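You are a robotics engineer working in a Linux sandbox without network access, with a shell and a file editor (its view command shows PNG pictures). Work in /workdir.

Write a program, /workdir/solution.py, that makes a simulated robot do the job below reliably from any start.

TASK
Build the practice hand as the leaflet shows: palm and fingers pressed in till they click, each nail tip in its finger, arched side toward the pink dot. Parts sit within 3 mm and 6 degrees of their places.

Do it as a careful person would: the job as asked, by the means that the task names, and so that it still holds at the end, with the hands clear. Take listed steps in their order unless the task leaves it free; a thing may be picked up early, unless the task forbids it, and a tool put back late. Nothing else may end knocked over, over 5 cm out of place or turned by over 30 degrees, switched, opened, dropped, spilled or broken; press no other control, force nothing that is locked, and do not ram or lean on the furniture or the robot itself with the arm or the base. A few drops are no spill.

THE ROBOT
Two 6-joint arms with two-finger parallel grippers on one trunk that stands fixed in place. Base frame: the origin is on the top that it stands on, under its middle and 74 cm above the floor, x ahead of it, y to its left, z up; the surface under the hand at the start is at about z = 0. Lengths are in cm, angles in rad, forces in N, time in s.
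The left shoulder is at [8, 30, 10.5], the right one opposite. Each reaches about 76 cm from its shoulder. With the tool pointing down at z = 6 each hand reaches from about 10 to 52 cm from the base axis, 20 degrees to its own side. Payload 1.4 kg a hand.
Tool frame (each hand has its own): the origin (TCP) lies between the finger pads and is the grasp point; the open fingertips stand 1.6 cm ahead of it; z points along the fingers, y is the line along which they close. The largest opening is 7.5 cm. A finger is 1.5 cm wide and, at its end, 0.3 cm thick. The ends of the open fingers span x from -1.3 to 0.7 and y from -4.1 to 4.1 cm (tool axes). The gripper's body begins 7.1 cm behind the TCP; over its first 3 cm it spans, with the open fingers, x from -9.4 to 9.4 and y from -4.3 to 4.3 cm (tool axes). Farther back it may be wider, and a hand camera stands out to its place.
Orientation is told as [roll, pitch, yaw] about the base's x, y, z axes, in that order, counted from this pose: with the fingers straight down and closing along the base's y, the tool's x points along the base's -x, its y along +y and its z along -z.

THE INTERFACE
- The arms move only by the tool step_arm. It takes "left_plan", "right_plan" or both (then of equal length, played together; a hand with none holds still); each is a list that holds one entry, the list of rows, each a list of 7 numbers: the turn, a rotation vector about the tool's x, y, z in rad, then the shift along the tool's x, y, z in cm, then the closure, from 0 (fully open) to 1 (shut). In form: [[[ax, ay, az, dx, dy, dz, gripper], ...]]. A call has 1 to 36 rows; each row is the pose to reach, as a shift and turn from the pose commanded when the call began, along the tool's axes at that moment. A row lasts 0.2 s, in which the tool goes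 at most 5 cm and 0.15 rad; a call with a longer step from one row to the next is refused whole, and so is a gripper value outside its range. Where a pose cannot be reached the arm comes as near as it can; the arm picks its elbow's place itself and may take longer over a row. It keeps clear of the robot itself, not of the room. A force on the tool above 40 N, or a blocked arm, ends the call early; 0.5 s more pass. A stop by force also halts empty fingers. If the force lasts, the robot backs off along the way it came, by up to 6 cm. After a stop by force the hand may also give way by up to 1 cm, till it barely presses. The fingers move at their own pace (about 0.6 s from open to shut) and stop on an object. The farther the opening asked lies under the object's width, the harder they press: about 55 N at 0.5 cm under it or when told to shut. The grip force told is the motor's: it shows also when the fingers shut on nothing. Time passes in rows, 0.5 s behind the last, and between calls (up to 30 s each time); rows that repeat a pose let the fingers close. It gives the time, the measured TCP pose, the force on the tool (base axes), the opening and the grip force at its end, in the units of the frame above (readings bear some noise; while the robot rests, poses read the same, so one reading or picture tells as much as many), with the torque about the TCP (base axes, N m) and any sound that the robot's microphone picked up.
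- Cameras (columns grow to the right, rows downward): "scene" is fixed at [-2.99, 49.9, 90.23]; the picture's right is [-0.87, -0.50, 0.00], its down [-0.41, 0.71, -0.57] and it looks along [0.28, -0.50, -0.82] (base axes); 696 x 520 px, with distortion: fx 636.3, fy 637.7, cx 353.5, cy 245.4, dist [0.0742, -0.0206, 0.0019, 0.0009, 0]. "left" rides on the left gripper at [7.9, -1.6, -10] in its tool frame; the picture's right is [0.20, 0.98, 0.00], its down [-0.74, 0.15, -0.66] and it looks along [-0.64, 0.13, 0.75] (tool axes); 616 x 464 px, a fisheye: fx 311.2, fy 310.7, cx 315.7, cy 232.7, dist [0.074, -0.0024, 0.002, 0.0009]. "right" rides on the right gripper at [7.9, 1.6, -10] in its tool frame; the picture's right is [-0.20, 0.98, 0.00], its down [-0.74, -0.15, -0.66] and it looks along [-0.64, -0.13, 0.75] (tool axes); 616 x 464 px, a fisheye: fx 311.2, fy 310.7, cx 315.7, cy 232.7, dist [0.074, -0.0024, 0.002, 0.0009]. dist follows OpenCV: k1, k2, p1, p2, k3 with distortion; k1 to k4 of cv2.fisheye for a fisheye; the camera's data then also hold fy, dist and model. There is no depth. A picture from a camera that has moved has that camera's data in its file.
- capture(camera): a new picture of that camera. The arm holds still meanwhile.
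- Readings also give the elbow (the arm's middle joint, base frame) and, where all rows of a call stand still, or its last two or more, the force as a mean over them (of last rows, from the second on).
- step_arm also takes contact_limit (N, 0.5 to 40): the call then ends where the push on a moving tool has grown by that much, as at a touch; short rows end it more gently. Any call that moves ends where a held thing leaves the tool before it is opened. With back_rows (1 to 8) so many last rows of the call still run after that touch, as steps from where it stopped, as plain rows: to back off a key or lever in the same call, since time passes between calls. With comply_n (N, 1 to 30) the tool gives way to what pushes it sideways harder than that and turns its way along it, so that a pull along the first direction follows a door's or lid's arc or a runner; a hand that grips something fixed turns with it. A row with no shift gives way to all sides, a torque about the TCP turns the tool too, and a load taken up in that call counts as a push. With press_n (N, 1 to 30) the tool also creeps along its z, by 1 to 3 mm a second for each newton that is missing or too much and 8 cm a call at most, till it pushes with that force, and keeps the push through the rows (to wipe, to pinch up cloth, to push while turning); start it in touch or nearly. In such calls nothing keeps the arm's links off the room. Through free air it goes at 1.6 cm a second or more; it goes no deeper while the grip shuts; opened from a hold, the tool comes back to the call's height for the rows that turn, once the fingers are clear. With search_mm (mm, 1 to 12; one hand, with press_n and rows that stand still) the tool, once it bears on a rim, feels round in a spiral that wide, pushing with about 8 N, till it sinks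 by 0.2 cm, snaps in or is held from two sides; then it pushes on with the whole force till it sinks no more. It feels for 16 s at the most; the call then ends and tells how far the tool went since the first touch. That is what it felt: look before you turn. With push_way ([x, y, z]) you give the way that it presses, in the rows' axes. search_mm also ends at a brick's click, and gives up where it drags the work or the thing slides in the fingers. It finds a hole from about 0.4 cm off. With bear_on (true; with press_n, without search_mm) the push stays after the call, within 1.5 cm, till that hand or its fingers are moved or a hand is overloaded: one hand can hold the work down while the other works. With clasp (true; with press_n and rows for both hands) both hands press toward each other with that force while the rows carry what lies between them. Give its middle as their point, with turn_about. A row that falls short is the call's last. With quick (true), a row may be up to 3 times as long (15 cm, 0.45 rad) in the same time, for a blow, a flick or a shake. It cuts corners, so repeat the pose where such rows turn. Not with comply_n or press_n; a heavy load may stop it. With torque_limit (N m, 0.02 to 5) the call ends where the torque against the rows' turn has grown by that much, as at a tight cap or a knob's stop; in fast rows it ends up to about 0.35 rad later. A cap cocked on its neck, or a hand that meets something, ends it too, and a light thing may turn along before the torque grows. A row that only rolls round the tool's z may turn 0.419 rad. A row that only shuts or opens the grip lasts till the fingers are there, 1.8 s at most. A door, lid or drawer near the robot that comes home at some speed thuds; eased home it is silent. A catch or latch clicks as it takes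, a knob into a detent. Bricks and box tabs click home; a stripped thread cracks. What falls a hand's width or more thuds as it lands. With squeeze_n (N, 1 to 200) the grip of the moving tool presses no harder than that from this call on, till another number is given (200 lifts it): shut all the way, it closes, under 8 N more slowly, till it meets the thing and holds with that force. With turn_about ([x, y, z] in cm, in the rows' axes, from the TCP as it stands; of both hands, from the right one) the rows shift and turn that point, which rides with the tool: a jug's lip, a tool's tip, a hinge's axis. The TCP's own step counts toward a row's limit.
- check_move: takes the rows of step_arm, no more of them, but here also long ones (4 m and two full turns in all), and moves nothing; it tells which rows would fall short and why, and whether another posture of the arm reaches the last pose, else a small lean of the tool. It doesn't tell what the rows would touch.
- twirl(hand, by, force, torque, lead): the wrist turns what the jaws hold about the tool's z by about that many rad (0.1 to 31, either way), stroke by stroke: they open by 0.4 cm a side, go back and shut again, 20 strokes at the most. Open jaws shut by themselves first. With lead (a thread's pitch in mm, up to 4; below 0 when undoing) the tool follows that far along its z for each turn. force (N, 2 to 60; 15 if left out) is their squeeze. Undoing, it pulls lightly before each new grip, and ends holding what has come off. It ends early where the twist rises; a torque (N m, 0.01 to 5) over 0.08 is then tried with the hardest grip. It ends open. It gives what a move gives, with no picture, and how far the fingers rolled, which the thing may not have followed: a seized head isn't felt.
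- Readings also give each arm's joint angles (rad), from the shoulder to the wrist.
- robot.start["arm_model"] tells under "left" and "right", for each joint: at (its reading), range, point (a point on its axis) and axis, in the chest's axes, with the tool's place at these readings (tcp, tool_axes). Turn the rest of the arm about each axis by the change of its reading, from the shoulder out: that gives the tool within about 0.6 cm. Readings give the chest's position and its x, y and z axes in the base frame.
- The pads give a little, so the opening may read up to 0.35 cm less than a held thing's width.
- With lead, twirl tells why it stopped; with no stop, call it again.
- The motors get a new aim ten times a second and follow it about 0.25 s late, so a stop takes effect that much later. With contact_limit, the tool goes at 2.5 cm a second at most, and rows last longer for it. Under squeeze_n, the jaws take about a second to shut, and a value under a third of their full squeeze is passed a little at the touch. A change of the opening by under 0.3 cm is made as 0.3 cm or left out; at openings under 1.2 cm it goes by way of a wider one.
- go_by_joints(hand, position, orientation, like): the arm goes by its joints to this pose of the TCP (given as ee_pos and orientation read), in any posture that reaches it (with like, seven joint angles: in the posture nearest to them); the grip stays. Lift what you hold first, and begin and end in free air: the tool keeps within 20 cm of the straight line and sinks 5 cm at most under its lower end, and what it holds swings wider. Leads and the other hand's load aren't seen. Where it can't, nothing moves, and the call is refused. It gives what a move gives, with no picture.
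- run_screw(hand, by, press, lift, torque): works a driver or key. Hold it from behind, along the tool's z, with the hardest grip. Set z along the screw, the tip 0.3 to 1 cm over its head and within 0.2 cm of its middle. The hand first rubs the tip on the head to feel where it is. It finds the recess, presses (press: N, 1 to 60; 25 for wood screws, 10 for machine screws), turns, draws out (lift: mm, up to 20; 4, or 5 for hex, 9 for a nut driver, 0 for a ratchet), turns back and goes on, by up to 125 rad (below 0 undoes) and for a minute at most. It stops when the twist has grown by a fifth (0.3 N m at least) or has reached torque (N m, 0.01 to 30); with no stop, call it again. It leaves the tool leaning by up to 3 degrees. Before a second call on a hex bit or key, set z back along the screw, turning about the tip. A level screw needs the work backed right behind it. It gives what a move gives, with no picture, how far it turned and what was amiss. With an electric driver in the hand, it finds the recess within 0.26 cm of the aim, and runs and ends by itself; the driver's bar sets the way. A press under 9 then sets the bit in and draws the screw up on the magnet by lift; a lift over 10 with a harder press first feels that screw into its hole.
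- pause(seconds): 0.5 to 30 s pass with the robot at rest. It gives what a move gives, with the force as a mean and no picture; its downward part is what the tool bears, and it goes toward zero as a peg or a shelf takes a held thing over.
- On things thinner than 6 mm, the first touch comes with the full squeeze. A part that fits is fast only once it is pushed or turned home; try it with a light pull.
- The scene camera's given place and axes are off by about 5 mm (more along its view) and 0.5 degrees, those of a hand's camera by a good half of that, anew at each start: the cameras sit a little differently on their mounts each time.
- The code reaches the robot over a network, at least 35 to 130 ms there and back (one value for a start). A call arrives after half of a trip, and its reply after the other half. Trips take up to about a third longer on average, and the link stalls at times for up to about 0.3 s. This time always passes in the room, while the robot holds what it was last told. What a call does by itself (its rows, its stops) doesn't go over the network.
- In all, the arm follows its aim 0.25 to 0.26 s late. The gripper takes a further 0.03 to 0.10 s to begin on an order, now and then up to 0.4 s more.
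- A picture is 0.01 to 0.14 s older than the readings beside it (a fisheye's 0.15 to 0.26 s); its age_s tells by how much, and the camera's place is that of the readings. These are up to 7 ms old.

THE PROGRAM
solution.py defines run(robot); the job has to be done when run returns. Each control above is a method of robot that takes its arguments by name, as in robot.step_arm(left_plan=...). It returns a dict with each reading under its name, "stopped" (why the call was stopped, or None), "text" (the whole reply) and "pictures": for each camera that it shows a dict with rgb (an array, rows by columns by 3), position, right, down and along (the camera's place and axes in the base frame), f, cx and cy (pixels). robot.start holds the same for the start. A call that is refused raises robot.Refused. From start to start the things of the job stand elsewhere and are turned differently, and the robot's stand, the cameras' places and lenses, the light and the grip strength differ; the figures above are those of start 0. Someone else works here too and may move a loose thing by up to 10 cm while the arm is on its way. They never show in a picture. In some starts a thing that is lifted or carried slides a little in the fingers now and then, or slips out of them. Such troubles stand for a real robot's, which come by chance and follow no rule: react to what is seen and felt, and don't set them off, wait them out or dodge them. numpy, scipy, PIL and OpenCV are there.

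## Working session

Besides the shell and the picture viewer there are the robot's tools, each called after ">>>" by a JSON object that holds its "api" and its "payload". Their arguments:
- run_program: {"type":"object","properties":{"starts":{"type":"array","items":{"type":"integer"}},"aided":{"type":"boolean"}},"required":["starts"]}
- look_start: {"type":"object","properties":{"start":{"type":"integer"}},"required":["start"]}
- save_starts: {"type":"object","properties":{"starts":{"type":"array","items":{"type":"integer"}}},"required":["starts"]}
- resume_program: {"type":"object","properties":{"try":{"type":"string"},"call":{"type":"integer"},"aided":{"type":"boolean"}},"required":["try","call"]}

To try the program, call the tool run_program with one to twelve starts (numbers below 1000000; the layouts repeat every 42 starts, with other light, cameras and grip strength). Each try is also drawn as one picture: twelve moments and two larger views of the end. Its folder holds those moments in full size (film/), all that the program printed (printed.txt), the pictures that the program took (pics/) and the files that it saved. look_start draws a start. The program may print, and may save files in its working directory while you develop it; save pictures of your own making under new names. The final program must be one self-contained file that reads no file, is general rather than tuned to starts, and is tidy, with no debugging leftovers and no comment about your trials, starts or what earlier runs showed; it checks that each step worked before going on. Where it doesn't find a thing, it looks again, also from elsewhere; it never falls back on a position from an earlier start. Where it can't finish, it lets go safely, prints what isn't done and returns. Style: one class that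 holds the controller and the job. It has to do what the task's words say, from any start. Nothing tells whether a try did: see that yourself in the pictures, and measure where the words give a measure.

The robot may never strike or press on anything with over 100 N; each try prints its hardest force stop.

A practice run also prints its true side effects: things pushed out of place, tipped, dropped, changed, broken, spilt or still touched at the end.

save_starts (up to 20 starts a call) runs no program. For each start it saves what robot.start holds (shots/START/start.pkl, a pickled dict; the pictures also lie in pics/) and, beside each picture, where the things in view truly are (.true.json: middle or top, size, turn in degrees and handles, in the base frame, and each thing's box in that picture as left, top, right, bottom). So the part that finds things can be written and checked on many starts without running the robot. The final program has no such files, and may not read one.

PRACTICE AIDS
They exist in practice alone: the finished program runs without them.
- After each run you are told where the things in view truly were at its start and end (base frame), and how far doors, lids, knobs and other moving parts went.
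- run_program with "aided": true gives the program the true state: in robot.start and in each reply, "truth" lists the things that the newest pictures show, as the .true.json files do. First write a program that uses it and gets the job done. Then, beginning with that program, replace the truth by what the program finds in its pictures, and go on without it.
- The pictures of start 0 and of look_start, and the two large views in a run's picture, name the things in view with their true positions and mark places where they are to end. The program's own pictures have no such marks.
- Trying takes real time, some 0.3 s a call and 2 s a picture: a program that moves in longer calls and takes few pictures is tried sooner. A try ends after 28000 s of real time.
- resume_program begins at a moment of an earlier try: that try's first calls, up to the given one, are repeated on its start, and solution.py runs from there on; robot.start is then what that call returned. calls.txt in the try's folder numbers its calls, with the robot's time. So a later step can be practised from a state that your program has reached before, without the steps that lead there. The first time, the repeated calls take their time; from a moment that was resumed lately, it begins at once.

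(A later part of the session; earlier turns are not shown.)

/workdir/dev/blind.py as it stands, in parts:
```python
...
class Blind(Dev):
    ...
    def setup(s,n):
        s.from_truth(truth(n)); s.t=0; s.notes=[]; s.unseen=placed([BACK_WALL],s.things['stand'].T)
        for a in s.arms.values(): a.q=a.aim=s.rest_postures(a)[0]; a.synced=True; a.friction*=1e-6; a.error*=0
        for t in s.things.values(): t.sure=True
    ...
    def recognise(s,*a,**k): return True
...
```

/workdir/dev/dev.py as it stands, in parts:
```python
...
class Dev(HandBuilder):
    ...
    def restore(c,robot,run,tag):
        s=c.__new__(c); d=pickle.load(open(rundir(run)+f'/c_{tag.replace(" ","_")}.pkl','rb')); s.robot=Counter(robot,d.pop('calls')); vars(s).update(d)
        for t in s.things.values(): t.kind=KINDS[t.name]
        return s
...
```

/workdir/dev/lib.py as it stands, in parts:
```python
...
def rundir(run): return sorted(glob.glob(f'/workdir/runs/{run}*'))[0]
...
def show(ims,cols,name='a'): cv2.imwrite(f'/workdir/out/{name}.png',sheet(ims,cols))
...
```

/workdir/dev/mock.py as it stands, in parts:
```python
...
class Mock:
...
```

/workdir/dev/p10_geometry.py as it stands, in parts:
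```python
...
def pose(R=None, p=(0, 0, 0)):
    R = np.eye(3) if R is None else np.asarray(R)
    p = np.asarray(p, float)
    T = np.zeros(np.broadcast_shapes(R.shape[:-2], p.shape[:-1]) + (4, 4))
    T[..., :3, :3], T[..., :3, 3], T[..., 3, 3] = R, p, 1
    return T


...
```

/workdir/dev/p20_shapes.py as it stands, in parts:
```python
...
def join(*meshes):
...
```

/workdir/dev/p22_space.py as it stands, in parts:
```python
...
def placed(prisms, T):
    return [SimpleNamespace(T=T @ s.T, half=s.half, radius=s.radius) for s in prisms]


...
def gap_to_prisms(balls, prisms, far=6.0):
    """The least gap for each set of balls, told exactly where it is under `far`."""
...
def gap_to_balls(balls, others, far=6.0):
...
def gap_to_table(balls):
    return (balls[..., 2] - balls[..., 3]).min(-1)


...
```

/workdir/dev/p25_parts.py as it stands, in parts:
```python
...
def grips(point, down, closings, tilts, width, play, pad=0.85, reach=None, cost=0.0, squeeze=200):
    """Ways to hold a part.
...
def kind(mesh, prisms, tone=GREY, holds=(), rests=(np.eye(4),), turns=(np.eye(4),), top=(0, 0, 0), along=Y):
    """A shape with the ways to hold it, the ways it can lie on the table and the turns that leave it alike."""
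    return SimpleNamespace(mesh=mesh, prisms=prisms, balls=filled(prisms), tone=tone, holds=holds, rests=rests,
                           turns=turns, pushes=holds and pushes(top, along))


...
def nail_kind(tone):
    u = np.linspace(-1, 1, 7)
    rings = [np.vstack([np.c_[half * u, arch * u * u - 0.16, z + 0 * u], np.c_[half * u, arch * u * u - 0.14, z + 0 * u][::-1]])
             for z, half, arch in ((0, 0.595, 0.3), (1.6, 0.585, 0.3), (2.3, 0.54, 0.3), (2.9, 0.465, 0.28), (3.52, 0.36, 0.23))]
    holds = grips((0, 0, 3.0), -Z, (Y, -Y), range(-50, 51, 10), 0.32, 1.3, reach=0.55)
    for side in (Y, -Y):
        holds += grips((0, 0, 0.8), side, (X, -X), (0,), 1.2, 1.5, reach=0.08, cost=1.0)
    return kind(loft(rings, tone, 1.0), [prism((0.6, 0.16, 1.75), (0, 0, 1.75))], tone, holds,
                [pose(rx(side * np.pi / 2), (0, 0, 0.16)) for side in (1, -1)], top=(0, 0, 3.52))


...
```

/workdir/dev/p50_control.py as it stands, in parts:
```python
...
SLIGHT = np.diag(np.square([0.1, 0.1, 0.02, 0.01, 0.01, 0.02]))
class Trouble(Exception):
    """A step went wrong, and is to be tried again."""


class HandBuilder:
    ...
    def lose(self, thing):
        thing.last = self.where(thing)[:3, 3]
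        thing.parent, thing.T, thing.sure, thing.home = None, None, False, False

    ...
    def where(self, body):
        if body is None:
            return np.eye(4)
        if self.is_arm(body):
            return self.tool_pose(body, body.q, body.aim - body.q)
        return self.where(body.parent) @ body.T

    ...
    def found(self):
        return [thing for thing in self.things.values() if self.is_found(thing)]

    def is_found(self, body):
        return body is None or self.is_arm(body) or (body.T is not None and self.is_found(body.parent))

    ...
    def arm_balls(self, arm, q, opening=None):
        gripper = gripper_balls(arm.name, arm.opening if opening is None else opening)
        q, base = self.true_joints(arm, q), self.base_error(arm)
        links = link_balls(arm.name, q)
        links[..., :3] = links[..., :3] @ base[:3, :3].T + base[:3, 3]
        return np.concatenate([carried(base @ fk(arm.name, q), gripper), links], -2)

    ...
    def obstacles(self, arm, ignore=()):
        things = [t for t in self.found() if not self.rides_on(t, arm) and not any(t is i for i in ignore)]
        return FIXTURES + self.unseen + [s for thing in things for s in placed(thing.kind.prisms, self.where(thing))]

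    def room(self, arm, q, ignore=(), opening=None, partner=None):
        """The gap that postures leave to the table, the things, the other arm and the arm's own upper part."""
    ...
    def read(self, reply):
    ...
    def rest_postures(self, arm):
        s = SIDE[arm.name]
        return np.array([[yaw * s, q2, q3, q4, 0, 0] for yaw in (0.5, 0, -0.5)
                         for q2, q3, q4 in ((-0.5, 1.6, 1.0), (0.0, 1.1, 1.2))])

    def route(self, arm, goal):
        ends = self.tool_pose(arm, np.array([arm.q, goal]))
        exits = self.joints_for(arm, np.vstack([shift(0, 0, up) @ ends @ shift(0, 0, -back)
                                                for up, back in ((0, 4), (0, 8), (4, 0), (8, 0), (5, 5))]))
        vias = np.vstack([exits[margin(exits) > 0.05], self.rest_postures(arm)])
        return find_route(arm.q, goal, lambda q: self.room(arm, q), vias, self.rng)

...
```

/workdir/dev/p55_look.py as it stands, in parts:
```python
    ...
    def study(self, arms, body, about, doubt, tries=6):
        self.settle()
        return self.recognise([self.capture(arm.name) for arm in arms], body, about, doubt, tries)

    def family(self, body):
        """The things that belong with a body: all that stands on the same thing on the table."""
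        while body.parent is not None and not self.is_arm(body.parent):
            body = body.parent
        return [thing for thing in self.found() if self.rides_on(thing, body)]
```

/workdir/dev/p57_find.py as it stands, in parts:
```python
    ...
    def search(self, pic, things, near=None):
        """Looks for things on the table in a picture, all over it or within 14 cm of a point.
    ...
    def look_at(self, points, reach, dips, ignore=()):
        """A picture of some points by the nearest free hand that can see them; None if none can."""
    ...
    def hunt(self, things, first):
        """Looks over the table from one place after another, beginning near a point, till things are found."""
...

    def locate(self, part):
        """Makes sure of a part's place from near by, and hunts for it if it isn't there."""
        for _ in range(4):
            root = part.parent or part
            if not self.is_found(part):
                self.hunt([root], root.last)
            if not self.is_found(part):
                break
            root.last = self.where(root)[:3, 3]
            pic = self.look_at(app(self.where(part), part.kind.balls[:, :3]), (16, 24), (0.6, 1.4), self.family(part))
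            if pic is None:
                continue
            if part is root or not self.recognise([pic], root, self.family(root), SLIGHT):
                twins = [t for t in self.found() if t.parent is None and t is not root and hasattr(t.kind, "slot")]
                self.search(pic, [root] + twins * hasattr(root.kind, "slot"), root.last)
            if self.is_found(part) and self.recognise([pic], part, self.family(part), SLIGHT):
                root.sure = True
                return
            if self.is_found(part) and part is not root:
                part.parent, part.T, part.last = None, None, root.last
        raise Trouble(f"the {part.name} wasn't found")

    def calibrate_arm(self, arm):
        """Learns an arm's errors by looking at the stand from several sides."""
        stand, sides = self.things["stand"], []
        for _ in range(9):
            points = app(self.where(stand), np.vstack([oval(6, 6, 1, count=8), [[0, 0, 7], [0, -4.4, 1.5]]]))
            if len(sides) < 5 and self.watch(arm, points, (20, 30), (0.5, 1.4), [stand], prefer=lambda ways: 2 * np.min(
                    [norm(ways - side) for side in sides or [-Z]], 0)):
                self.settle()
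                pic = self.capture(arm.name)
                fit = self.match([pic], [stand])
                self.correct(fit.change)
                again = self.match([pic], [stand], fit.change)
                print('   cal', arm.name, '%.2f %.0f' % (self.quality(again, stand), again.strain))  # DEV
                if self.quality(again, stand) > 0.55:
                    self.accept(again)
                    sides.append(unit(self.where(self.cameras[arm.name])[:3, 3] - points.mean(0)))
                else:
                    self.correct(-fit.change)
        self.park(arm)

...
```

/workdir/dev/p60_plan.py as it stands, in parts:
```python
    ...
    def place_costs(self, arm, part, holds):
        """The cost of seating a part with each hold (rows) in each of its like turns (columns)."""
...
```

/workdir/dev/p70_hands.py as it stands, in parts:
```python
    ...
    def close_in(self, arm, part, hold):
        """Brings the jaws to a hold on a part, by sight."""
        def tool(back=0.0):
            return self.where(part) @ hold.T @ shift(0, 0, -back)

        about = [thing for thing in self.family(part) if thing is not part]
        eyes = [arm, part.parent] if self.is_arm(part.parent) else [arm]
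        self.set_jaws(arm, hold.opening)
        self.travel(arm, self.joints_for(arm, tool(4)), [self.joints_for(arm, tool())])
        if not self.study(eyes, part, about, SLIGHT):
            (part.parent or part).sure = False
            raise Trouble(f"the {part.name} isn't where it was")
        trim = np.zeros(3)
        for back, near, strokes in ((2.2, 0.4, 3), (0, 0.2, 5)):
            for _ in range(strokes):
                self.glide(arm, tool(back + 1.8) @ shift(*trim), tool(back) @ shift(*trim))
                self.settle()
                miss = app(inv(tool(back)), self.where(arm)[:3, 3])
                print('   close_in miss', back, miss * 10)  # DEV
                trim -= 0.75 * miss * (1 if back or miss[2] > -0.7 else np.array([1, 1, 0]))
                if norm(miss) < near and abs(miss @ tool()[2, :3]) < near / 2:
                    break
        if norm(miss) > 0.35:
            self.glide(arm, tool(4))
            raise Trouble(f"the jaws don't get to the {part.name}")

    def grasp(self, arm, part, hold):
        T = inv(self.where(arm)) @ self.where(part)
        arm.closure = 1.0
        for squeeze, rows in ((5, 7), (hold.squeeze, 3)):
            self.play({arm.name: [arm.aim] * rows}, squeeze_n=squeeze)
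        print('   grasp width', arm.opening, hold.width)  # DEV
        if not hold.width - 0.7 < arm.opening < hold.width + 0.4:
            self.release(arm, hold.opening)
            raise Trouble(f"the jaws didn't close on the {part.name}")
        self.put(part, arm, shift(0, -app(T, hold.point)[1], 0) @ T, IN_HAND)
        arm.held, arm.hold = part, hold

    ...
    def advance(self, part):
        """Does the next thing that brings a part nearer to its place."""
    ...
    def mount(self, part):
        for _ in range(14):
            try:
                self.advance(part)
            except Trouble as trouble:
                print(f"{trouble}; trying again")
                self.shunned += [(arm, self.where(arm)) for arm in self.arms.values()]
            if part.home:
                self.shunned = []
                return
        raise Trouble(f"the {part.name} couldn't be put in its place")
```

>>> {"api": "run_program", "payload": {"starts": [27,12,33], "aided": true}}

```text
start 27: the program crashed; ended at 2731 s after 1267 calls; force stops 0; side effects: none; picture: runs/027_start27/film.png
truly, at the start (base frame, cm): wrist cuff middle [37.2, 24.9, 0.5], turned 23.0 degrees; wrist piece middle [17.1, 27.8, 1.5], turned 66.0 degrees; yellow nail tip middle [23.0, -8.4, 2.2], turned -83.0 degrees; purple nail tip middle [24.7, -21.9, 2.2], turned -83.0 degrees; teal nail tip middle [23.5, -11.8, 2.2], turned -83.0 degrees; blue nail tip middle [24.3, -18.5, 2.2], turned -83.0 degrees; red nail tip middle [23.9, -15.2, 2.2], turned -83.0 degrees; palm middle [15.6, 10.0, 1.7], turned -34.0 degrees; long finger middle [39.2, -25.8, 5.3], turned -94.0 degrees; medium finger middle [40.0, -13.2, 4.8], turned -94.0 degrees; medium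 finger middle [39.4, -21.6, 4.8], turned -94.0 degrees; short finger middle [30.9, -17.5, 0.9], turned -147.0 degrees; thumb middle [35.0, -2.9, 0.9], turned -103.0 degrees; finger rack middle [39.7, -17.4, 0.9], turned -94.0 degrees; practice hand leaflet middle [62.6, -23.4, 13.3], turned -85.0 degrees; hand stand middle [31.0, 10.0, 3.8], turned -90.0 degrees
truly, at the end (base frame, cm): wrist cuff middle [37.2, 24.9, 0.5], turned 23.0 degrees; wrist piece middle [17.1, 27.8, 1.5], turned 66.0 degrees; yellow nail tip middle [23.0, -8.4, 2.2], turned -83.0 degrees; purple nail tip middle [24.7, -21.9, 2.2], turned -83.0 degrees; teal nail tip middle [23.5, -11.8, 2.2], turned -83.0 degrees; blue nail tip middle [24.3, -18.5, 2.2], turned -83.0 degrees; red nail tip middle [23.9, -15.2, 2.2], turned -83.0 degrees; palm middle [15.6, 10.0, 1.7], turned -34.0 degrees; long finger middle [39.2, -25.8, 5.3], turned -94.0 degrees; medium finger middle [40.0, -13.2, 4.8], turned -94.0 degrees; medium finger middle [39.4, -21.6, 4.8], turned -94.0 degrees; short finger middle [30.9, -17.5, 0.9], turned -147.0 degrees; thumb middle [35.0, -2.9, 0.9], turned -103.0 degrees; hand stand middle [31.0, 10.0, 3.8], turned -90.0 degrees; finger rack middle [39.7, -17.4, 0.9], turned -94.0 degrees; tip rack middle [23.9, -15.2, 0.7], turned -83.0 degrees
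trying again
      search 261 
      search 262 
      search 263 
      search 264 
      search 265 
      search 266 
      search 267 
      search 268 
      search 269 
      search 270 
      search 271 
      search 272 
      search 273 
      search 274 
      search 275 
      search 276 
      search 277 
      search 278 
      search 279 
      search 280 
      search 281 
      search 282 
      search 283 
      search 284 
      search 285 
the purple nail wasn't found; trying again
      search 286 
      search 287 
      search 288 
      search 289 
      search 290 
      search 291 
      search 292 
      search 293 
      search 294 
      search 295 
      search 296 
      search 297 
      search 298 
      search 299 
      search 300 
      search 301 
      search 302 
      search 303 
      search 304 
      search 305 
      search 306 
      search 307 
      search 308 
      search 309 
      search 310 
the purple nail wasn't found; trying again
      search 311 
      search 312 
      search 313 
      search 314 
      search 315 
      search 316 
      search 317 
      search 318 
      search 319 
      search 320 
      search 321 
      search 322 
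      search 323 
      search 324 
      search 325 
      search 326 
      search 327 
      search 328 
      search 329 
      search 330 
      search 331 
      search 332 
      search 333 
      search 334 
      search 335 
the purple nail wasn't found; trying again
      search 336 
      search 337 
      search 338 
      search 339 
      search 340 
      search 341 
      search 342 
      search 343 
      search 344 
      search 345 
      search 346 
      search 347 
      search 348 
      search 349 
      search 350 
      search 351 
      search 352 
      search 353 
      search 354 
      search 355 
      search 356 
      search 357 
      search 358 
      search 359 
      search 360 
the purple nail wasn't found; trying again
Traceback (most recent call last):
  File "solution.py", line 6, in run
    s.mount(s.things[n]); s.checkpoint(n)
    ~~~~~~~^^^^^^^^^^^^^
  File "all", line 1946, in mount
    raise Trouble(f"the {part.name} couldn't be put in its place")
lib.Trouble: the purple nail couldn't be put in its place

start 12: the program ran to its end; ended at 360 s after 197 calls; force stops 0; side effects: none; picture: runs/027_start12/film.png
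truly, at the start (base frame, cm): wrist cuff middle [49.0, 11.0, 0.5], turned 153.0 degrees; wrist piece middle [36.5, 18.9, 1.5], turned 90.0 degrees; purple nail tip middle [22.5, -16.5, 2.2], turned -55.0 degrees; palm middle [21.2, 27.7, 1.7], turned -179.0 degrees; long finger middle [44.5, -24.0, 5.3], turned -86.0 degrees; medium finger middle [43.5, -11.4, 4.8], turned -86.0 degrees; medium finger middle [44.2, -19.8, 4.8], turned -86.0 degrees; short finger middle [33.5, -14.6, 0.9], turned -134.0 degrees; thumb middle [23.8, 7.4, 0.9], turned 175.0 degrees; finger rack middle [43.9, -15.6, 0.9], turned -86.0 degrees; practice hand leaflet middle [61.3, -28.6, 13.3], turned -94.0 degrees; hand stand middle [36.0, 5.0, 3.8], turned -90.0 degrees; tip rack middle [18.6, -10.9, 0.7], turned -55.0 degrees
truly, at the end (base frame, cm): wrist cuff middle [49.0, 11.0, 0.5], turned 153.0 degrees; wrist piece middle [36.5, 18.9, 1.5], turned 90.0 degrees; yellow nail tip middle [44.1, -24.0, 9.5], turned -85.0 degrees; purple nail tip middle [43.1, -11.4, 8.4], turned -85.0 degrees; teal nail tip middle [43.9, -19.8, 8.4], turned -86.0 degrees; blue nail tip middle [20.7, -13.4, 2.2], turned -55.0 degrees; red nail tip middle [18.8, -10.6, 2.1], turned -55.0 degrees; palm middle [21.2, 27.7, 1.7], turned -179.0 degrees; long finger middle [44.5, -24.0, 5.3], turned -85.0 degrees; medium finger middle [43.6, -11.4, 4.8], turned -85.0 degrees; medium finger middle [44.2, -19.8, 4.8], turned -86.0 degrees; short finger middle [33.5, -14.6, 0.9], turned -134.0 degrees; finger rack middle [43.9, -15.6, 0.9], turned -86.0 degrees; practice hand leaflet middle [61.3, -28.6, 13.3], turned -94.0 degrees; tip rack middle [18.7, -10.7, 0.7], turned -55.0 degrees; hand stand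 middle [36.0, 5.0, 3.8], turned -90.0 degrees
de72/34 r:midd66/111 r:ring64/90 r:yell77/42 l:fing84/125 l:inde75/72 l:midd69/147 l:ring71/126 l:yell80/40
   released (  0.0   0.1  -0.2|-0.9 -0.2 -1.3) []
== checkpoint yellow nail: call 148 t=273
pick teal nail right 0.7 tool z [-0.174  0.    -0.985] y [ 0. -1.  0.]
the left arm can't go to its rest; trying again
pick teal nail right 0.8 tool z [-0.342  0.    -0.94 ] y [0. 1. 0.]
the left arm can't go to its rest; trying again
pick teal nail right 0.8 tool z [-0.342  0.    -0.94 ] y [0. 1. 0.]
      look 27 teal n q0.36 try5 strain 2 r:tip 85/228 r:teal42/33 r:red 70/36 r:blue54/26
the teal nail isn't where it was; trying again
      look 28 tip ra q0.84 try0 strain 6 r:tip 85/333 r:teal55/38 r:red 75/47
      look 29 teal n q0.50 try5 strain 3 r:tip 85/333 r:teal59/37 r:red 74/45
pick teal nail right 1.6 tool z [-0.643  0.    -0.766] y [ 0. -1.  0.]
      look 30 teal n q0.69 try0 strain 5 r:tip 85/213 r:teal77/56 r:red 80/81 r:blue75/72
   close_in miss 2.2 [2.101 1.157 0.123]
   close_in miss 0 [-1.181 -1.776 -0.842]
   close_in miss 0 [-1.126  0.144  0.123]
   grasp width 0.23 0.32
      look 31 teal n q0.75 try0 strain 3 r:teal81/75
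      look 32 teal n q0.68 try0 strain 15 r:fing81/153 r:inde70/73 r:midd80/136 r:ring68/121 r:yell77/76 r:teal72/84 l:fing83/335 l:inde74/147 l:midd74/98 l:ring76/181 l:teal71/62 l:purp76/16
      look 33 teal n q0.71 try0 strain 16 r:fing85/93 r:inde66/53 r:midd76/176 r:ring66/93 r:yell77/95 r:teal77/84 r:purp72/55 l:fing84/336 l:inde76/146 l:midd71/122 l:ring74/148 l:yell87/25 l:teal70/46 l:purp75/16
   peck 0 miss (  0.9   0.9   0.6|-0.1  0.0  0.1) off (  1.2   0.6   3.8|-0.3  0.7  0.4)
      look 34 teal n q0.70 try0 strain 9 r:fing85/100 r:inde68/50 r:midd75/201 r:ring71/101 r:yell78/88 r:teal76/58 r:purp70/30 l:fing84/336 l:inde75/144 l:midd76/94 l:ring74/138 l:teal75/20 l:purp76/17
   peck 1 miss ( -0.3   0.3   0.2| 0.4 -0.0 -0.2) off ( -0.2   0.3  -6.9| 0.1 -0.0 -0.1)
      look 35 teal n q0.72 try1 strain 42 r:fing85/100 r:inde69/52 r:midd75/204 r:ring68/98 r:yell79/86 r:teal80/46 r:purp72/34 l:fing83/337 l:inde76/141 l:midd70/102 l:ring73/134 l:teal75/20 l:purp77/16
   down ( -1.6   0.8   1.6| 0.1  0.4  0.2)
      look 36 teal n q0.67 try0 strain 10 r:fing85/85 r:inde73/65 r:midd76/144 r:ring55/78 r:yell29/73 r:teal74/63 r:purp74/24 l:fing83/336 l:inde77/140 l:midd77/141 l:ring74/138 l:yell25/34 l:teal66/63 l:purp75/16
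   released ( -0.4   0.1   0.4|-1.0  0.8  0.9) []
== checkpoint teal nail: call 197 t=360

start 33: the program ran to its end; ended at 354 s after 215 calls; force stops 0; side effects: none; picture: runs/027_start33/film.png
truly, at the start (base frame, cm): wrist cuff middle [26.4, 24.1, 0.5], turned 170.0 degrees; wrist piece middle [44.1, 28.9, 1.5], turned 133.0 degrees; yellow nail tip middle [28.3, -13.0, 2.2], turned -73.0 degrees; purple nail tip middle [32.4, -25.9, 2.2], turned -73.0 degrees; teal nail tip middle [29.3, -16.2, 2.2], turned -73.0 degrees; blue nail tip middle [31.4, -22.7, 2.2], turned -73.0 degrees; red nail tip middle [30.3, -19.4, 2.2], turned -73.0 degrees; palm middle [24.2, 37.2, 1.7], turned 36.0 degrees; long finger middle [47.8, -29.0, 5.3], turned -69.0 degrees; medium finger middle [43.3, -17.2, 4.8], turned -69.0 degrees; medium finger middle [46.3, -25.1, 4.8], turned -69.0 degrees; short finger middle [27.0, -1.7, 0.9], turned 30.0 degrees; finger rack middle [44.8, -21.2, 0.9], turned -69.0 degrees; tip rack middle [30.3, -19.4, 0.7], turned -73.0 degrees; hand stand middle [36.0, 5.0, 3.8], turned -90.0 degrees; practice hand leaflet middle [67.4, -11.0, 13.3], turned -95.0 degrees
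truly, at the end (base frame, cm): wrist cuff middle [26.4, 24.1, 0.5], turned 170.0 degrees; wrist piece middle [44.1, 28.9, 1.5], turned 133.0 degrees; yellow nail tip middle [47.6, -29.1, 9.5], turned -69.0 degrees; purple nail tip middle [43.1, -17.4, 8.4], turned -61.0 degrees; teal nail tip middle [45.9, -25.3, 8.4], turned -69.0 degrees; blue nail tip middle [31.6, -22.6, 2.2], turned -73.0 degrees; red nail tip middle [30.5, -19.4, 2.2], turned -73.0 degrees; palm middle [24.2, 37.2, 1.7], turned 36.0 degrees; long finger middle [47.8, -29.0, 5.3], turned -69.0 degrees; medium finger middle [43.4, -17.3, 4.8], turned -67.0 degrees; medium finger middle [46.4, -25.1, 4.8], turned -69.0 degrees; short finger middle [27.0, -1.7, 0.9], turned 30.0 degrees; thumb middle [22.0, 11.1, 0.9], turned -106.0 degrees; finger rack middle [44.8, -21.2, 0.9], turned -69.0 degrees; tip rack middle [30.5, -19.4, 0.7], turned -73.0 degrees; practice hand leaflet middle [67.4, -11.0, 13.3], turned -95.0 degrees
0  -0.5   1.8| 0.0 -0.4  0.4)
      look 31 yellow q0.37 try5 strain 6 r:fing85/132 r:midd69/87 r:ring61/20
   peck 1 miss (  0.2   0.9  -1.3| 0.1  0.3 -0.2) off (  0.2   0.9  -7.8| 0.1  0.3 -0.2)
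      look 32 yellow q0.30 try5 strain 7 r:fing85/133 r:midd63/90 r:ring61/16
   down (  1.1   1.3  -1.5| 0.3  0.0 -0.1)
      look 33 yellow q0.59 try5 strain 4 r:fing84/171 r:inde75/54 r:midd72/93 r:ring70/81 r:yell70/31 r:purp76/38
   released (  0.0   0.2   0.3|-0.6 -0.3  0.2) []
== checkpoint yellow nail: call 169 t=283
pick teal nail right 0.7 tool z [ 0.174  0.    -0.985] y [ 0. -1.  0.]
      look 34 teal n q0.38 try5 strain 2 r:tip 85/243 r:teal45/30 r:red 47/23 r:blue33/22
the teal nail isn't where it was; trying again
      look 35 tip ra q0.82 try0 strain 10 r:tip 83/267 r:teal51/32 r:red 47/28 r:blue45/30
      look 36 teal n q0.45 try5 strain 5 r:tip 84/266 r:teal54/32 r:red 49/28 r:blue46/30
pick teal nail right 0.9 tool z [ 0.174  0.    -0.985] y [0. 1. 0.]
      look 37 teal n q0.61 try5 strain 8 r:tip 86/363 r:teal67/55 r:red 44/41
   close_in miss 2.2 [ 0.593 -0.225  0.278]
   close_in miss 0 [-0.521 -0.637 -1.085]
   close_in miss 0 [ 0.507  1.193 -0.309]
   grasp width 0.21 0.32
      look 38 teal n q0.64 try0 strain 0 r:teal72/53
      look 39 teal n q0.68 try0 strain 12 r:fing85/181 r:midd83/88 r:ring75/130 r:yell78/44 r:teal73/60 l:fing85/344 l:inde70/121 l:midd74/142 l:ring70/169 l:yell83/42 l:teal71/57 l:purp81/40
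      look 40 teal n q0.70 try0 strain 10 r:fing85/192 r:midd82/36 r:ring76/111 r:teal73/42 l:fing85/343 l:inde72/122 l:midd74/144 l:ring72/147 l:yell82/42 l:teal76/47 l:purp79/39
   peck 0 miss ( -0.1   0.1  -1.4|-0.4 -0.1 -0.2) off (  0.0   0.4   1.3| 0.3 -0.5 -0.2)
      look 41 teal n q0.67 try1 strain 30 r:fing85/192 r:midd82/30 r:ring70/115 r:teal73/29 l:fing85/342 l:inde70/123 l:midd74/143 l:ring69/158 l:yell81/42 l:teal76/23 l:purp82/39
   peck 1 miss (  0.4   1.3  -0.3| 0.1  0.3  0.3) off (  0.1   1.0  -6.9| 0.4  0.6  0.3)
      look 42 teal n q0.68 try0 strain 18 r:fing85/190 r:midd80/31 r:ring75/116 r:teal75/26 l:fing85/341 l:inde72/120 l:midd75/143 l:ring71/145 l:yell83/41 l:teal78/20 l:purp79/39
   down (  0.7   0.2  -0.1| 0.4 -0.0 -0.0)
      look 43 teal n q0.69 try0 strain 12 r:fing85/176 r:midd79/68 r:ring71/103 r:yell76/40 r:teal65/46 l:fing85/340 l:inde72/123 l:midd75/144 l:ring74/134 l:yell83/41 l:teal81/43 l:purp80/39
   released ( -0.3   0.0   0.2| 5.0 -0.1 -0.9) []
== checkpoint teal nail: call 215 t=354
```

```bash
cd /workdir/runs; cat > /workdir/dev/lp.sh <<'E'
#!/bin/bash
# lp.sh run [grep] : short log
sed -E 's/ [lr]:[a-z ]{3,4}[0-9]+\/[0-9]+//g' /workdir/runs/$1*/printed.txt | cut -c1-${W:-150}
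E
chmod +x ../dev/lp.sh; head -48 027_start27/printed.txt | cut -c1-190; ../dev/lp.sh 027_start12 | grep -v -E 'look|close_in' | sed -n 14,60p
```

```text
      search 1 stand+2.6/83,2.6/83
   cal left 0.84 3
   cal left 0.79 2
   cal left 0.76 2
   cal left 0.79 1
   cal left 0.80 1
   cal right 0.84 1
   cal right 0.77 1
   cal right 0.78 3
   cal right 0.83 4
   cal right 0.78 1
      leaflet 2 1.89
      search 3 tip r+1.8/67,1.8/67
      search 4 wrist-1.8/53,1.8/53 palm+2.4/80,1.5/42 thumb-1.7/43,1.6/44 short-1.7/46,1.7/44
      search 5 finge+2.3/79,1.6/46 tip r+1.8/100,1.7/54
      search 6 cuff+2.2/74,2.2/74 wrist+2.5/81,2.5/81 thumb-1.7/49,1.7/51 short-1.7/48,1.7/48 palm+2.4/100,2.3/77
      search 7 thumb-1.8/52,1.7/49 short-1.8/50,1.7/49 wrist+2.5/100,2.4/80 palm+2.4/79,2.4/100
      search 8 thumb+2.4/74,2.1/64 short+2.3/76,2.3/75 wrist+2.5/100,1.7/45 palm+2.4/100,2.1/80
errors stand:0.4,0 leafl:0.8,2 finge:0.5,0 tip r:0.5,179 cuff:0.5,1 wrist:0.5,0 palm:1.0,0 thumb:0.4,1 short:0.4,163
== checkpoint survey: call 61 t=133
      look 9 tip ra q0.79 try0 strain 28 r:tip 81/277 r:teal13/59 r:red 64/51 r:blue31/48 r:purp10/48
      look 10 purple q0.19 try5 strain 9 r:tip 80/277 r:teal11/59 r:red 65/53 r:blue31/46 r:purp21/49
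      search 11 
      search 12 
      search 13 
      search 14 
      search 15 
      search 16 
      search 17 
      search 18 
      search 19 
      search 20 
      search 21 
      search 22 
      search 23 
      search 24 
      search 25 
      search 26 
      search 27 
      search 28 
      search 29 
      search 30 
      search 31 
      search 32 
      search 33 
      search 34 
      search 35 
the purple nail wasn't found; trying again
      search 4 cuff+2.3/78,2.3/78 wrist+2.4/79,2.3/79 palm+2.4/79,2.4/79 thumb-1.7/49,1.7/48 short-1.7/46,1.7/45
      search 5 finge+2.3/100
      search 6 thumb+2.4/78,2.4/76 short-1.9/53,1.9/51 wrist+2.4/100,1.9/54 palm+2.4/100,1.9/73
      search 7 tip r-1.6/44,1.6/43 finge+2.5/82,2.3/100
      search 8 short+2.4/76,2.4/76 wrist+2.4/100 palm+2.4/100 thumb+2.4/100,2.2/64
      search 9 finge+2.5/100
      search 10 tip r+2.1/77,2.0/71 finge+2.5/100
errors stand:0.6,2 leafl:0.9,1 finge:1.2,1 tip r:0.9,2 cuff:1.0,0 wrist:0.6,1 palm:0.8,2 thumb:0.3,2 short:1.2,102
== checkpoint survey: call 65 t=140
pick purple nail right 0.7 tool z [-0.174  0.    -0.985] y [0. 1. 0.]
   grasp width 0.16 0.32
   peck 0 miss (  1.0   0.9  -1.1|-0.3 -0.1 -0.2) off (  0.8   0.5   1.4|-0.1  0.4 -0.6)
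   peck 1 miss ( -0.2  -0.4  -0.8|-0.4 -0.1  0.1) off ( -0.1  -0.0  -7.4|-0.3  0.1  0.1)
   down ( -0.5   0.2   2.2| 0.1  1.2  1.6)
   released (  0.1  -0.2  -0.3| 4.8 -0.2  0.1) []
== checkpoint purple nail: call 108 t=207
pick yellow nail right 0.9 tool z [-0.174  0.    -0.985] y [ 0. -1.  0.]
   grasp width 0.16 0.32
   peck 0 miss (  0.9   0.4  -1.1|-0.2  0.2 -0.3) off (  1.3  -0.3   2.0|-0.5  0.2  0.5)
   peck 1 miss ( -0.0   0.8  -0.8|-0.2 -0.3  0.1) off ( -0.2   0.7  -7.3|-0.1 -0.3  0.1)
   down ( -0.2   0.3   0.9| 0.5  0.4  0.5)
   released (  0.0   0.1  -0.2|-0.9 -0.2 -1.3) []
== checkpoint yellow nail: call 148 t=273
pick teal nail right 0.7 tool z [-0.174  0.    -0.985] y [ 0. -1.  0.]
the left arm can't go to its rest; trying again
pick teal nail right 0.8 tool z [-0.342  0.    -0.94 ] y [0. 1. 0.]
the left arm can't go to its rest; trying again
pick teal nail right 0.8 tool z [-0.342  0.    -0.94 ] y [0. 1. 0.]
the teal nail isn't where it was; trying again
pick teal nail right 1.6 tool z [-0.643  0.    -0.766] y [ 0. -1.  0.]
   grasp width 0.23 0.32
   peck 0 miss (  0.9   0.9   0.6|-0.1  0.0  0.1) off (  1.2   0.6   3.8|-0.3  0.7  0.4)
   peck 1 miss ( -0.3   0.3   0.2| 0.4 -0.0 -0.2) off ( -0.2   0.3  -6.9| 0.1 -0.0 -0.1)
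   down ( -1.6   0.8   1.6| 0.1  0.4  0.2)
   released ( -0.4   0.1   0.4|-1.0  0.8  0.9) []
== checkpoint teal nail: call 197 t=360
```

```bash
cd /workdir/dev; python - <<'E'
from lib import *
ims=[cv2.imread(rundir(r)+f'/l{n:03d}.jpg')[:,:400] for r,n in (('027_start12',27),('027_start12',29),('027_start12',30),('027_start33',34),('027_start33',36),('027_start33',31))]
ims+= [cv2.imread(rundir('027_start12')+'/l034.jpg')[:,k:k+400] for k in (0,400)]
show(ims,4)
E
```

```text
(no output)
```

View /workdir/out/a.png

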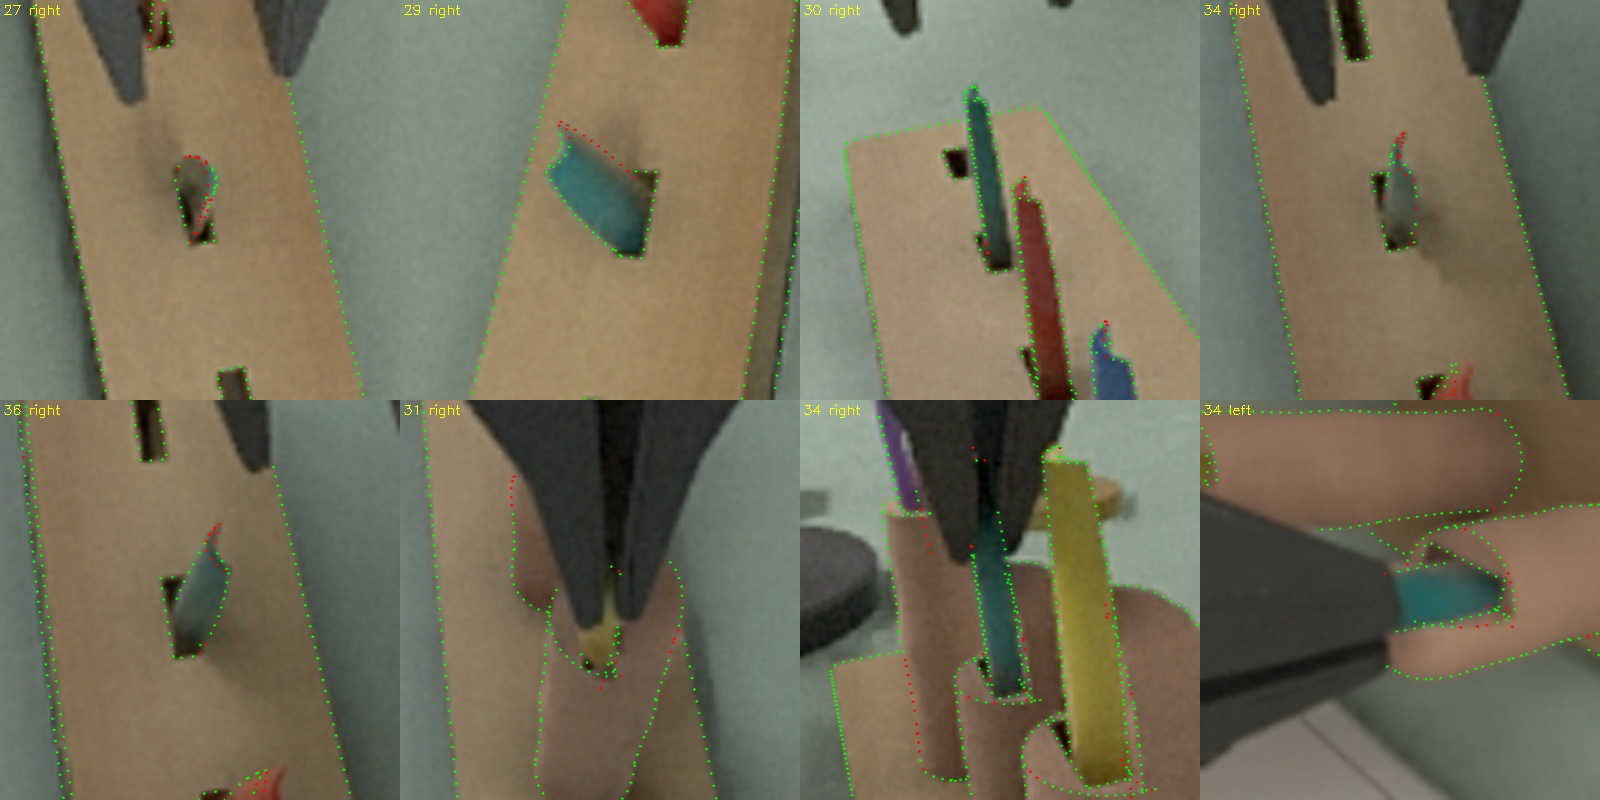

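```bash
cd /workdir/dev; cat > n1.py <<'E'
from blind import *
s=Blind(Mock(27)); s.setup(27)
for n in ('leaflet','finger rack','tip rack'): s.things[n].T=None
nails=list(STEPS[5])
def table(present):
  for st in ((36,-10),(36,5),(36,25),(26,10),(26,0),(31,-5),(29,1,-45)):
    s.things['stand'].T=pose(rz((st[2] if len(st)>2 else -90)*d2r),[st[0],st[1],0]); s.unseen=placed([BACK_WALL],s.things['stand'].T)
    for n,p in SEATS.items(): s.put(s.things[n],s.things[p.base],p.T,IN_SEAT)
    out=[]
    for n in nails:
        for m in nails: s.things[m].T=SEATS[m].T if present and m!=n else None
        p=s.things[n]; H=[h for h in p.kind.holds if h.cost<1]; o=n[:2]+' '
        for a in s.arms.values():
            c=s.place_costs(a,p,H)[:,0]; k=np.isfinite(c)
            t=[int(round(np.degrees(np.arctan2(-h.T[0,2],-h.T[2,2])))) for h,x in zip(H,k) if x]
            o+='%s%d[%s]'%(a.name[0],k.sum(),'%d..%d'%(min(t),max(t)) if t else '')
        out.append(o)
    print(st,' '.join(out))
table(0); print(); table(1)
E
python n1.py
```

```text
(36, -10) re l3[-50..-30]r1[30..30] pu l2[-50..-40]r2[40..50] ye l1[-50..-50]r3[40..50] te l1[-50..-50]r3[40..50] bl l1[-50..-50]r1[50..50]
(36, 5) re l7[-50..-20]r0[] pu l4[-50..-40]r1[50..50] ye l3[-50..-40]r1[50..50] te l2[-50..-40]r2[40..50] bl l2[-50..-40]r2[40..50]
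(36, 25) re l0[]r0[] pu l0[]r0[] ye l0[]r0[] te l0[]r0[] bl l0[]r0[]
(26, 10) re l2[-40..-30]r0[] pu l0[]r2[40..50] ye l1[-50..-50]r2[40..50] te l2[-50..-40]r2[40..50] bl l3[-50..-30]r3[30..50]
(26, 0) re l4[-50..-20]r2[20..30] pu l3[-50..-30]r3[30..50] ye l3[-50..-30]r3[30..50] te l3[-50..-30]r3[30..50] bl l3[-50..-30]r3[30..50]
(31, -5) re l4[-50..-20]r2[20..30] pu l2[-50..-40]r2[40..50] ye l2[-50..-40]r2[40..50] te l2[-50..-40]r2[40..50] bl l2[-50..-40]r6[30..50]
(29, 1, -45) re l4[-50..-20]r0[] pu l3[-50..-30]r0[] ye l3[-50..-30]r0[] te l3[-50..-30]r0[] bl l3[-50..-30]r0[]

(36, -10) re l3[-50..-30]r0[] pu l2[-50..-40]r2[40..50] ye l1[-50..-50]r3[40..50] te l1[-50..-50]r3[40..50] bl l1[-50..-50]r1[50..50]
(36, 5) re l7[-50..-20]r0[] pu l4[-50..-40]r1[50..50] ye l3[-50..-40]r1[50..50] te l2[-50..-40]r2[40..50] bl l2[-50..-40]r2[40..50]
(36, 25) re l0[]r0[] pu l0[]r0[] ye l0[]r0[] te l0[]r0[] bl l0[]r0[]
(26, 10) re l2[-40..-30]r0[] pu l0[]r2[40..50] ye l1[-50..-50]r2[40..50] te l2[-50..-40]r2[40..50] bl l3[-50..-30]r3[30..50]
(26, 0) re l4[-50..-20]r1[20..20] pu l3[-50..-30]r3[30..50] ye l3[-50..-30]r3[30..50] te l3[-50..-30]r3[30..50] bl l3[-50..-30]r3[30..50]
(31, -5) re l4[-50..-20]r1[20..20] pu l2[-50..-40]r2[40..50] ye l2[-50..-40]r2[40..50] te l2[-50..-40]r2[40..50] bl l2[-50..-40]r6[30..50]
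(29, 1, -45) re l4[-50..-20]r0[] pu l3[-50..-30]r0[] ye l3[-50..-30]r0[] te l3[-50..-30]r0[] bl l3[-50..-30]r0[]
```

```bash
cd /workdir/dev; python - <<'E'
def sub(f,a,b,n=1):
    s=open(f).read(); assert s.count(a)>=1,(f,a); open(f,'w').write(s.replace(a,b) if n==0 else s.replace(a,b,n))
sub('p25_parts.py','''    holds = grips((0, 0, 3.0), -Z, (Y, -Y), range(-50, 51, 10), 0.32, 1.3, reach=0.55)
''','''    holds = grips((0, 0, 3.0), -Z, (Y, -Y), range(-90, 61, 5), 0.32, 1.3, reach=0.55)
    holds += grips((0, 0, 0.5), Z, (Y, -Y), range(-60, 46, 15), 0.32, 1.3, reach=0.55, cost=1.0)
''')
sub('n1.py',"((36,-10),(36,5),(36,25),(26,10),(26,0),(31,-5),(29,1,-45))","((36,-10),(36,0),(36,5),(36,10),(36,15),(36,25),(31,10),(26,10),(26,0),(31,-5),(29,1,-45))")
sub('n1.py',"o+='%s%d[%s]'%(a.name[0],k.sum(),'%d..%d'%(min(t),max(t)) if t else '')","t=[(-1 if h.T[2,0]<0 else 1)*abs(x) for h,x in zip([h for h,x in zip(H,k) if x],t)]; r=lambda v:'%d-%d'%(min(v),max(v)) if v else ''; o+='%s[%s|%s]'%(a.name[0],r([-x for x in t if x<0]),r([x for x in t if x>0]))")
sub('n1.py',"table(0); print(); table(1)","table(0)")
E
python n1.py
```

```text
(36, -10) re l[25-90|]r[25-30|] pu l[40-90|]r[40-70|] ye l[45-90|]r[50-85|40-55] te l[45-70|]r[50-75|40-55] bl l[45-60|]r[55-60|45-55]
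(36, 0) re l[25-85|25-55]r[30-30|] pu l[40-90|]r[40-70|] ye l[40-90|]r[40-90|] te l[40-70|]r[40-90|] bl l[35-60|]r[35-90|]
(36, 5) re l[25-80|20-55]r[|] pu l[40-85|35-55]r[45-70|] ye l[45-90|35-55]r[45-90|] te l[40-70|]r[40-90|] bl l[35-60|]r[35-90|]
(36, 10) re l[35-45|25-55]r[|] pu l[|]r[50-70|] ye l[55-75|50-55]r[50-90|] te l[45-70|]r[45-90|] bl l[35-60|]r[40-90|]
(36, 15) re l[|]r[|] pu l[|]r[55-70|] ye l[|]r[55-90|] te l[|]r[50-90|] bl l[45-60|]r[45-90|]
(36, 25) re l[|]r[|] pu l[|]r[|] ye l[|]r[70-90|] te l[|]r[65-90|] bl l[|]r[60-90|]
(31, 10) re l[25-45|25-50]r[|] pu l[|]r[45-70|] ye l[50-75|45-55]r[45-90|] te l[35-70|]r[35-90|] bl l[30-60|]r[30-90|]
(26, 10) re l[25-40|]r[|] pu l[|]r[40-70|] ye l[45-70|]r[40-90|] te l[35-70|]r[35-90|] bl l[25-60|]r[30-90|]
(26, 0) re l[15-90|]r[20-30|] pu l[30-90|]r[30-70|] ye l[30-90|]r[30-90|] te l[30-70|]r[30-90|] bl l[25-60|]r[25-90|]
(31, -5) re l[20-90|]r[20-30|] pu l[35-90|]r[35-70|] ye l[35-90|]r[35-90|] te l[35-70|]r[35-90|] bl l[35-60|]r[30-85|30-55]
(29, 1, -45) re l[15-90|]r[|] pu l[25-90|]r[|] ye l[30-90|]r[|] te l[25-70|]r[|] bl l[25-60|]r[|]
```

```bash
cd /workdir/dev; python - <<'E'
def sub(f,a,b,n=1):
    s=open(f).read(); assert s.count(a)>=1,(f,a); open(f,'w').write(s.replace(a,b) if n==0 else s.replace(a,b,n))
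sub('p25_parts.py','''    holds += grips((0, 0, 0.5), Z,''','''    holds += grips((0, 0.1, 2.9), -Z, (X, -X), range(-90, 61, 10), 1.0, 0.9, reach=0.55, cost=0.9, squeeze=12)
    holds += grips((0, 0, 0.5), Z,''')
s=open('n1.py').read().replace("h.cost<1]","h.cost==0.9]").replace("np.arctan2(-h.T[0,2]","np.arctan2(h.T[1,2]").replace("table(0)","table(0); print(); table(1)")
open('n2.py','w').write(s)
E
python n2.py
```

```text
(36, -10) re l[30-90|]r[20-90|] pu l[50-90|]r[30-90|] ye l[60-90|]r[30-90|] te l[60-90|]r[30-90|] bl l[70-90|]r[30-90|]
(36, 0) re l[20-90|]r[40-90|] pu l[40-90|]r[50-90|] ye l[40-90|]r[50-90|] te l[40-90|]r[40-90|] bl l[40-90|]r[30-90|]
(36, 5) re l[20-90|]r[50-90|40-40] pu l[30-90|]r[60-90|] ye l[40-90|]r[50-90|] te l[40-90|]r[50-90|] bl l[40-90|]r[40-90|]
(36, 10) re l[20-90|]r[70-90|50-50] pu l[30-90|]r[70-90|] ye l[30-90|]r[70-90|] te l[30-90|]r[60-90|] bl l[30-90|]r[50-90|]
(36, 15) re l[20-90|]r[80-90|] pu l[30-90|]r[80-90|] ye l[30-90|]r[80-90|] te l[30-90|]r[70-90|] bl l[30-90|]r[60-90|]
(36, 25) re l[10-90|]r[|] pu l[30-90|]r[|] ye l[30-90|]r[|] te l[30-90|]r[90-90|] bl l[20-90|]r[90-90|]
(31, 10) re l[20-90|]r[70-80|50-50] pu l[30-90|]r[70-90|] ye l[30-90|]r[70-90|50-50] te l[30-90|]r[60-90|50-50] bl l[30-90|]r[50-90|40-50]
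(26, 10) re l[20-80|50-50]r[|] pu l[40-80|40-50]r[|] ye l[40-80|50-50]r[|] te l[40-80|40-50]r[70-80|] bl l[30-80|30-50]r[60-80|40-50]
(26, 0) re l[20-80|20-50]r[40-80|30-50] pu l[40-80|40-50]r[60-80|50-50] ye l[50-80|50-50]r[60-80|50-50] te l[50-80|40-50]r[50-80|40-50] bl l[50-80|40-50]r[40-80|30-50]
(31, -5) re l[20-90|]r[30-90|30-50] pu l[50-90|40-50]r[40-90|40-50] ye l[50-90|40-50]r[40-90|] te l[50-90|40-50]r[40-90|] bl l[50-90|40-50]r[30-90|]
(29, 1, -45) re l[|]r[20-90|] pu l[|]r[30-90|] ye l[|]r[30-90|] te l[|]r[30-90|] bl l[|]r[30-90|]

(36, -10) re l[30-90|]r[20-90|] pu l[50-90|]r[30-90|] ye l[60-90|]r[30-90|] te l[60-90|]r[30-90|] bl l[70-90|]r[30-90|]
(36, 0) re l[20-90|]r[40-90|] pu l[40-90|]r[50-90|] ye l[40-90|]r[50-90|] te l[40-90|]r[40-90|] bl l[40-90|]r[30-90|]
(36, 5) re l[20-90|]r[50-90|40-40] pu l[30-90|]r[60-90|] ye l[40-90|]r[50-90|] te l[40-90|]r[50-90|] bl l[40-90|]r[40-90|]
(36, 10) re l[20-90|]r[70-90|50-50] pu l[30-90|]r[70-90|] ye l[30-90|]r[70-90|] te l[30-90|]r[60-90|] bl l[30-90|]r[50-90|]
(36, 15) re l[20-90|]r[80-90|] pu l[30-90|]r[80-90|] ye l[30-90|]r[80-90|] te l[30-90|]r[70-90|] bl l[30-90|]r[60-90|]
(36, 25) re l[10-90|]r[|] pu l[30-90|]r[|] ye l[30-90|]r[|] te l[30-90|]r[90-90|] bl l[20-90|]r[90-90|]
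(31, 10) re l[20-90|]r[70-80|50-50] pu l[30-90|]r[70-90|] ye l[30-90|]r[70-90|50-50] te l[30-90|]r[60-90|50-50] bl l[30-90|]r[50-90|40-50]
(26, 10) re l[20-80|50-50]r[|] pu l[40-80|40-50]r[|] ye l[40-80|50-50]r[|] te l[40-80|40-50]r[70-80|] bl l[30-80|30-50]r[60-80|40-50]
(26, 0) re l[20-80|20-50]r[40-80|30-50] pu l[40-80|40-50]r[60-80|50-50] ye l[50-80|50-50]r[60-80|50-50] te l[50-80|40-50]r[50-80|40-50] bl l[50-80|40-50]r[40-80|30-50]
(31, -5) re l[20-90|]r[30-90|30-50] pu l[50-90|40-50]r[40-90|40-50] ye l[50-90|40-50]r[40-90|] te l[50-90|40-50]r[40-90|] bl l[50-90|40-50]r[30-90|]
(29, 1, -45) re l[|]r[20-90|] pu l[|]r[30-90|] ye l[|]r[30-90|] te l[|]r[30-90|] bl l[|]r[30-90|]
```

```bash
cd /workdir/dev; python - <<'E'
def sub(f,a,b,n=1):
    s=open(f).read(); assert s.count(a)>=1,(f,a); open(f,'w').write(s.replace(a,b) if n==0 else s.replace(a,b,n))
s=open('p57_find.py').read(); a=s.index('    def locate(self, part):'); b=s.index('    def calibrate_arm')
s=s[:a]+'''    def locate(self, part):
        """Makes sure of a part's place from near by, and hunts for it if it isn't there."""
        def shows(pic):
            return (self.is_found(part) and (part is root or self.recognise([pic], root, self.family(root), SLIGHT))
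                    and self.recognise([pic], part, self.family(part), SLIGHT))

        for attempt in range(6):
            root = part.parent or part
            if not self.is_found(root):
                self.hunt([root], root.last)
            if not self.is_found(root):
                break
            root.last = self.where(root)[:3, 3]
            pic = self.look_at(app(self.where(part), part.kind.balls[:, :3]), (16, 24 + 3 * attempt),
                               (0.6, 1.4) if part is root else (0.35, 0.8), self.family(part))
            if pic is None:
                continue
            if part is root or not shows(pic):
                twins = [t for t in self.found() if t.parent is None and t is not root and hasattr(t.kind, "slot")]
                self.search(pic, [root] + twins * hasattr(root.kind, "slot"), root.last)
                if not shows(pic):
                    if attempt >= 2 and part is not root and self.is_found(part):
                        self.lose(part)
                    continue
            root.sure = True
            return
        raise Trouble(f"the {part.name} wasn't found", 5)

'''+s[b:]
open('p57_find.py','w').write(s)
sub('p50_control.py','''    """A step went wrong, and is to be tried again."""
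''','''    """A step went wrong, and is to be tried again; a grave one counts as several tries."""

    def __init__(self, text, weight=1):
        super().__init__(text)
        self.weight = weight
''')
f='p70_hands.py'
sub(f,'''        about = [thing for thing in self.family(part) if thing is not part]
        eyes =''','''        subject = part.parent if getattr(part.parent, "name", "").endswith("rack") else part
        eyes =''')
sub(f,'''        if not self.study(eyes, part, about, SLIGHT):
            (part.parent or part).sure = False
''','''        if not self.study(eyes, subject, self.family(part), SLIGHT):
            subject.sure = False
''')
sub(f,'''        if not hold.width - 0.7 < arm.opening < hold.width + 0.4:
''','''        if not max(hold.width - 0.7, 0.05) < arm.opening < hold.width + 0.4:
            (part.parent or part).sure = False
''')
sub(f,'''        for _ in range(14):
            try:
                self.advance(part)
            except Trouble as trouble:
                print(f"{trouble}; trying again")
''','''        tries = 18
        while tries > 0:
            tries -= 1
            try:
                self.advance(part)
            except Trouble as trouble:
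                print(f"{part.name}: {trouble}")
                tries -= trouble.weight - 1
''')
E
cat > r1.py <<'E'
from dev import *
from mock import Mock
s=Dev.restore(Mock(12),'027_start12','yellow nail')
L,R=s.arms['left'],s.arms['right']
print(L.q,R.q,s.room(L,L.q[None]),s.room(L,s.rest_postures(L)),s.where(L)[:3,3],s.where(R)[:3,3])
b=s.arm_balls(L,L.q); print(gap_to_table(b),gap_to_prisms(b[None],s.obstacles(L)),gap_to_balls(b[None],s.arm_balls(R,R.q)))
for k in range(5):
    t=time.time(); w=s.route(L,s.rest_postures(L)[0]); print(w and len(w),time.time()-t)
E
python r1.py
```

```text
[-1.189  0.761  1.365  0.088  0.795 -1.747] [ 0.201  0.376  1.219  1.433  0.136 -1.428] [3.] [3. 3. 3. 3. 3. 3.] [ 35.539 -25.956   9.896] [ 43.311 -25.556  15.62 ]
5.006355200479735 [4.406] [4.42]
None 1.4856691360473633
None 1.4255115985870361
2 1.0789613723754883
2 0.4653322696685791
2 0.9496040344238281
```

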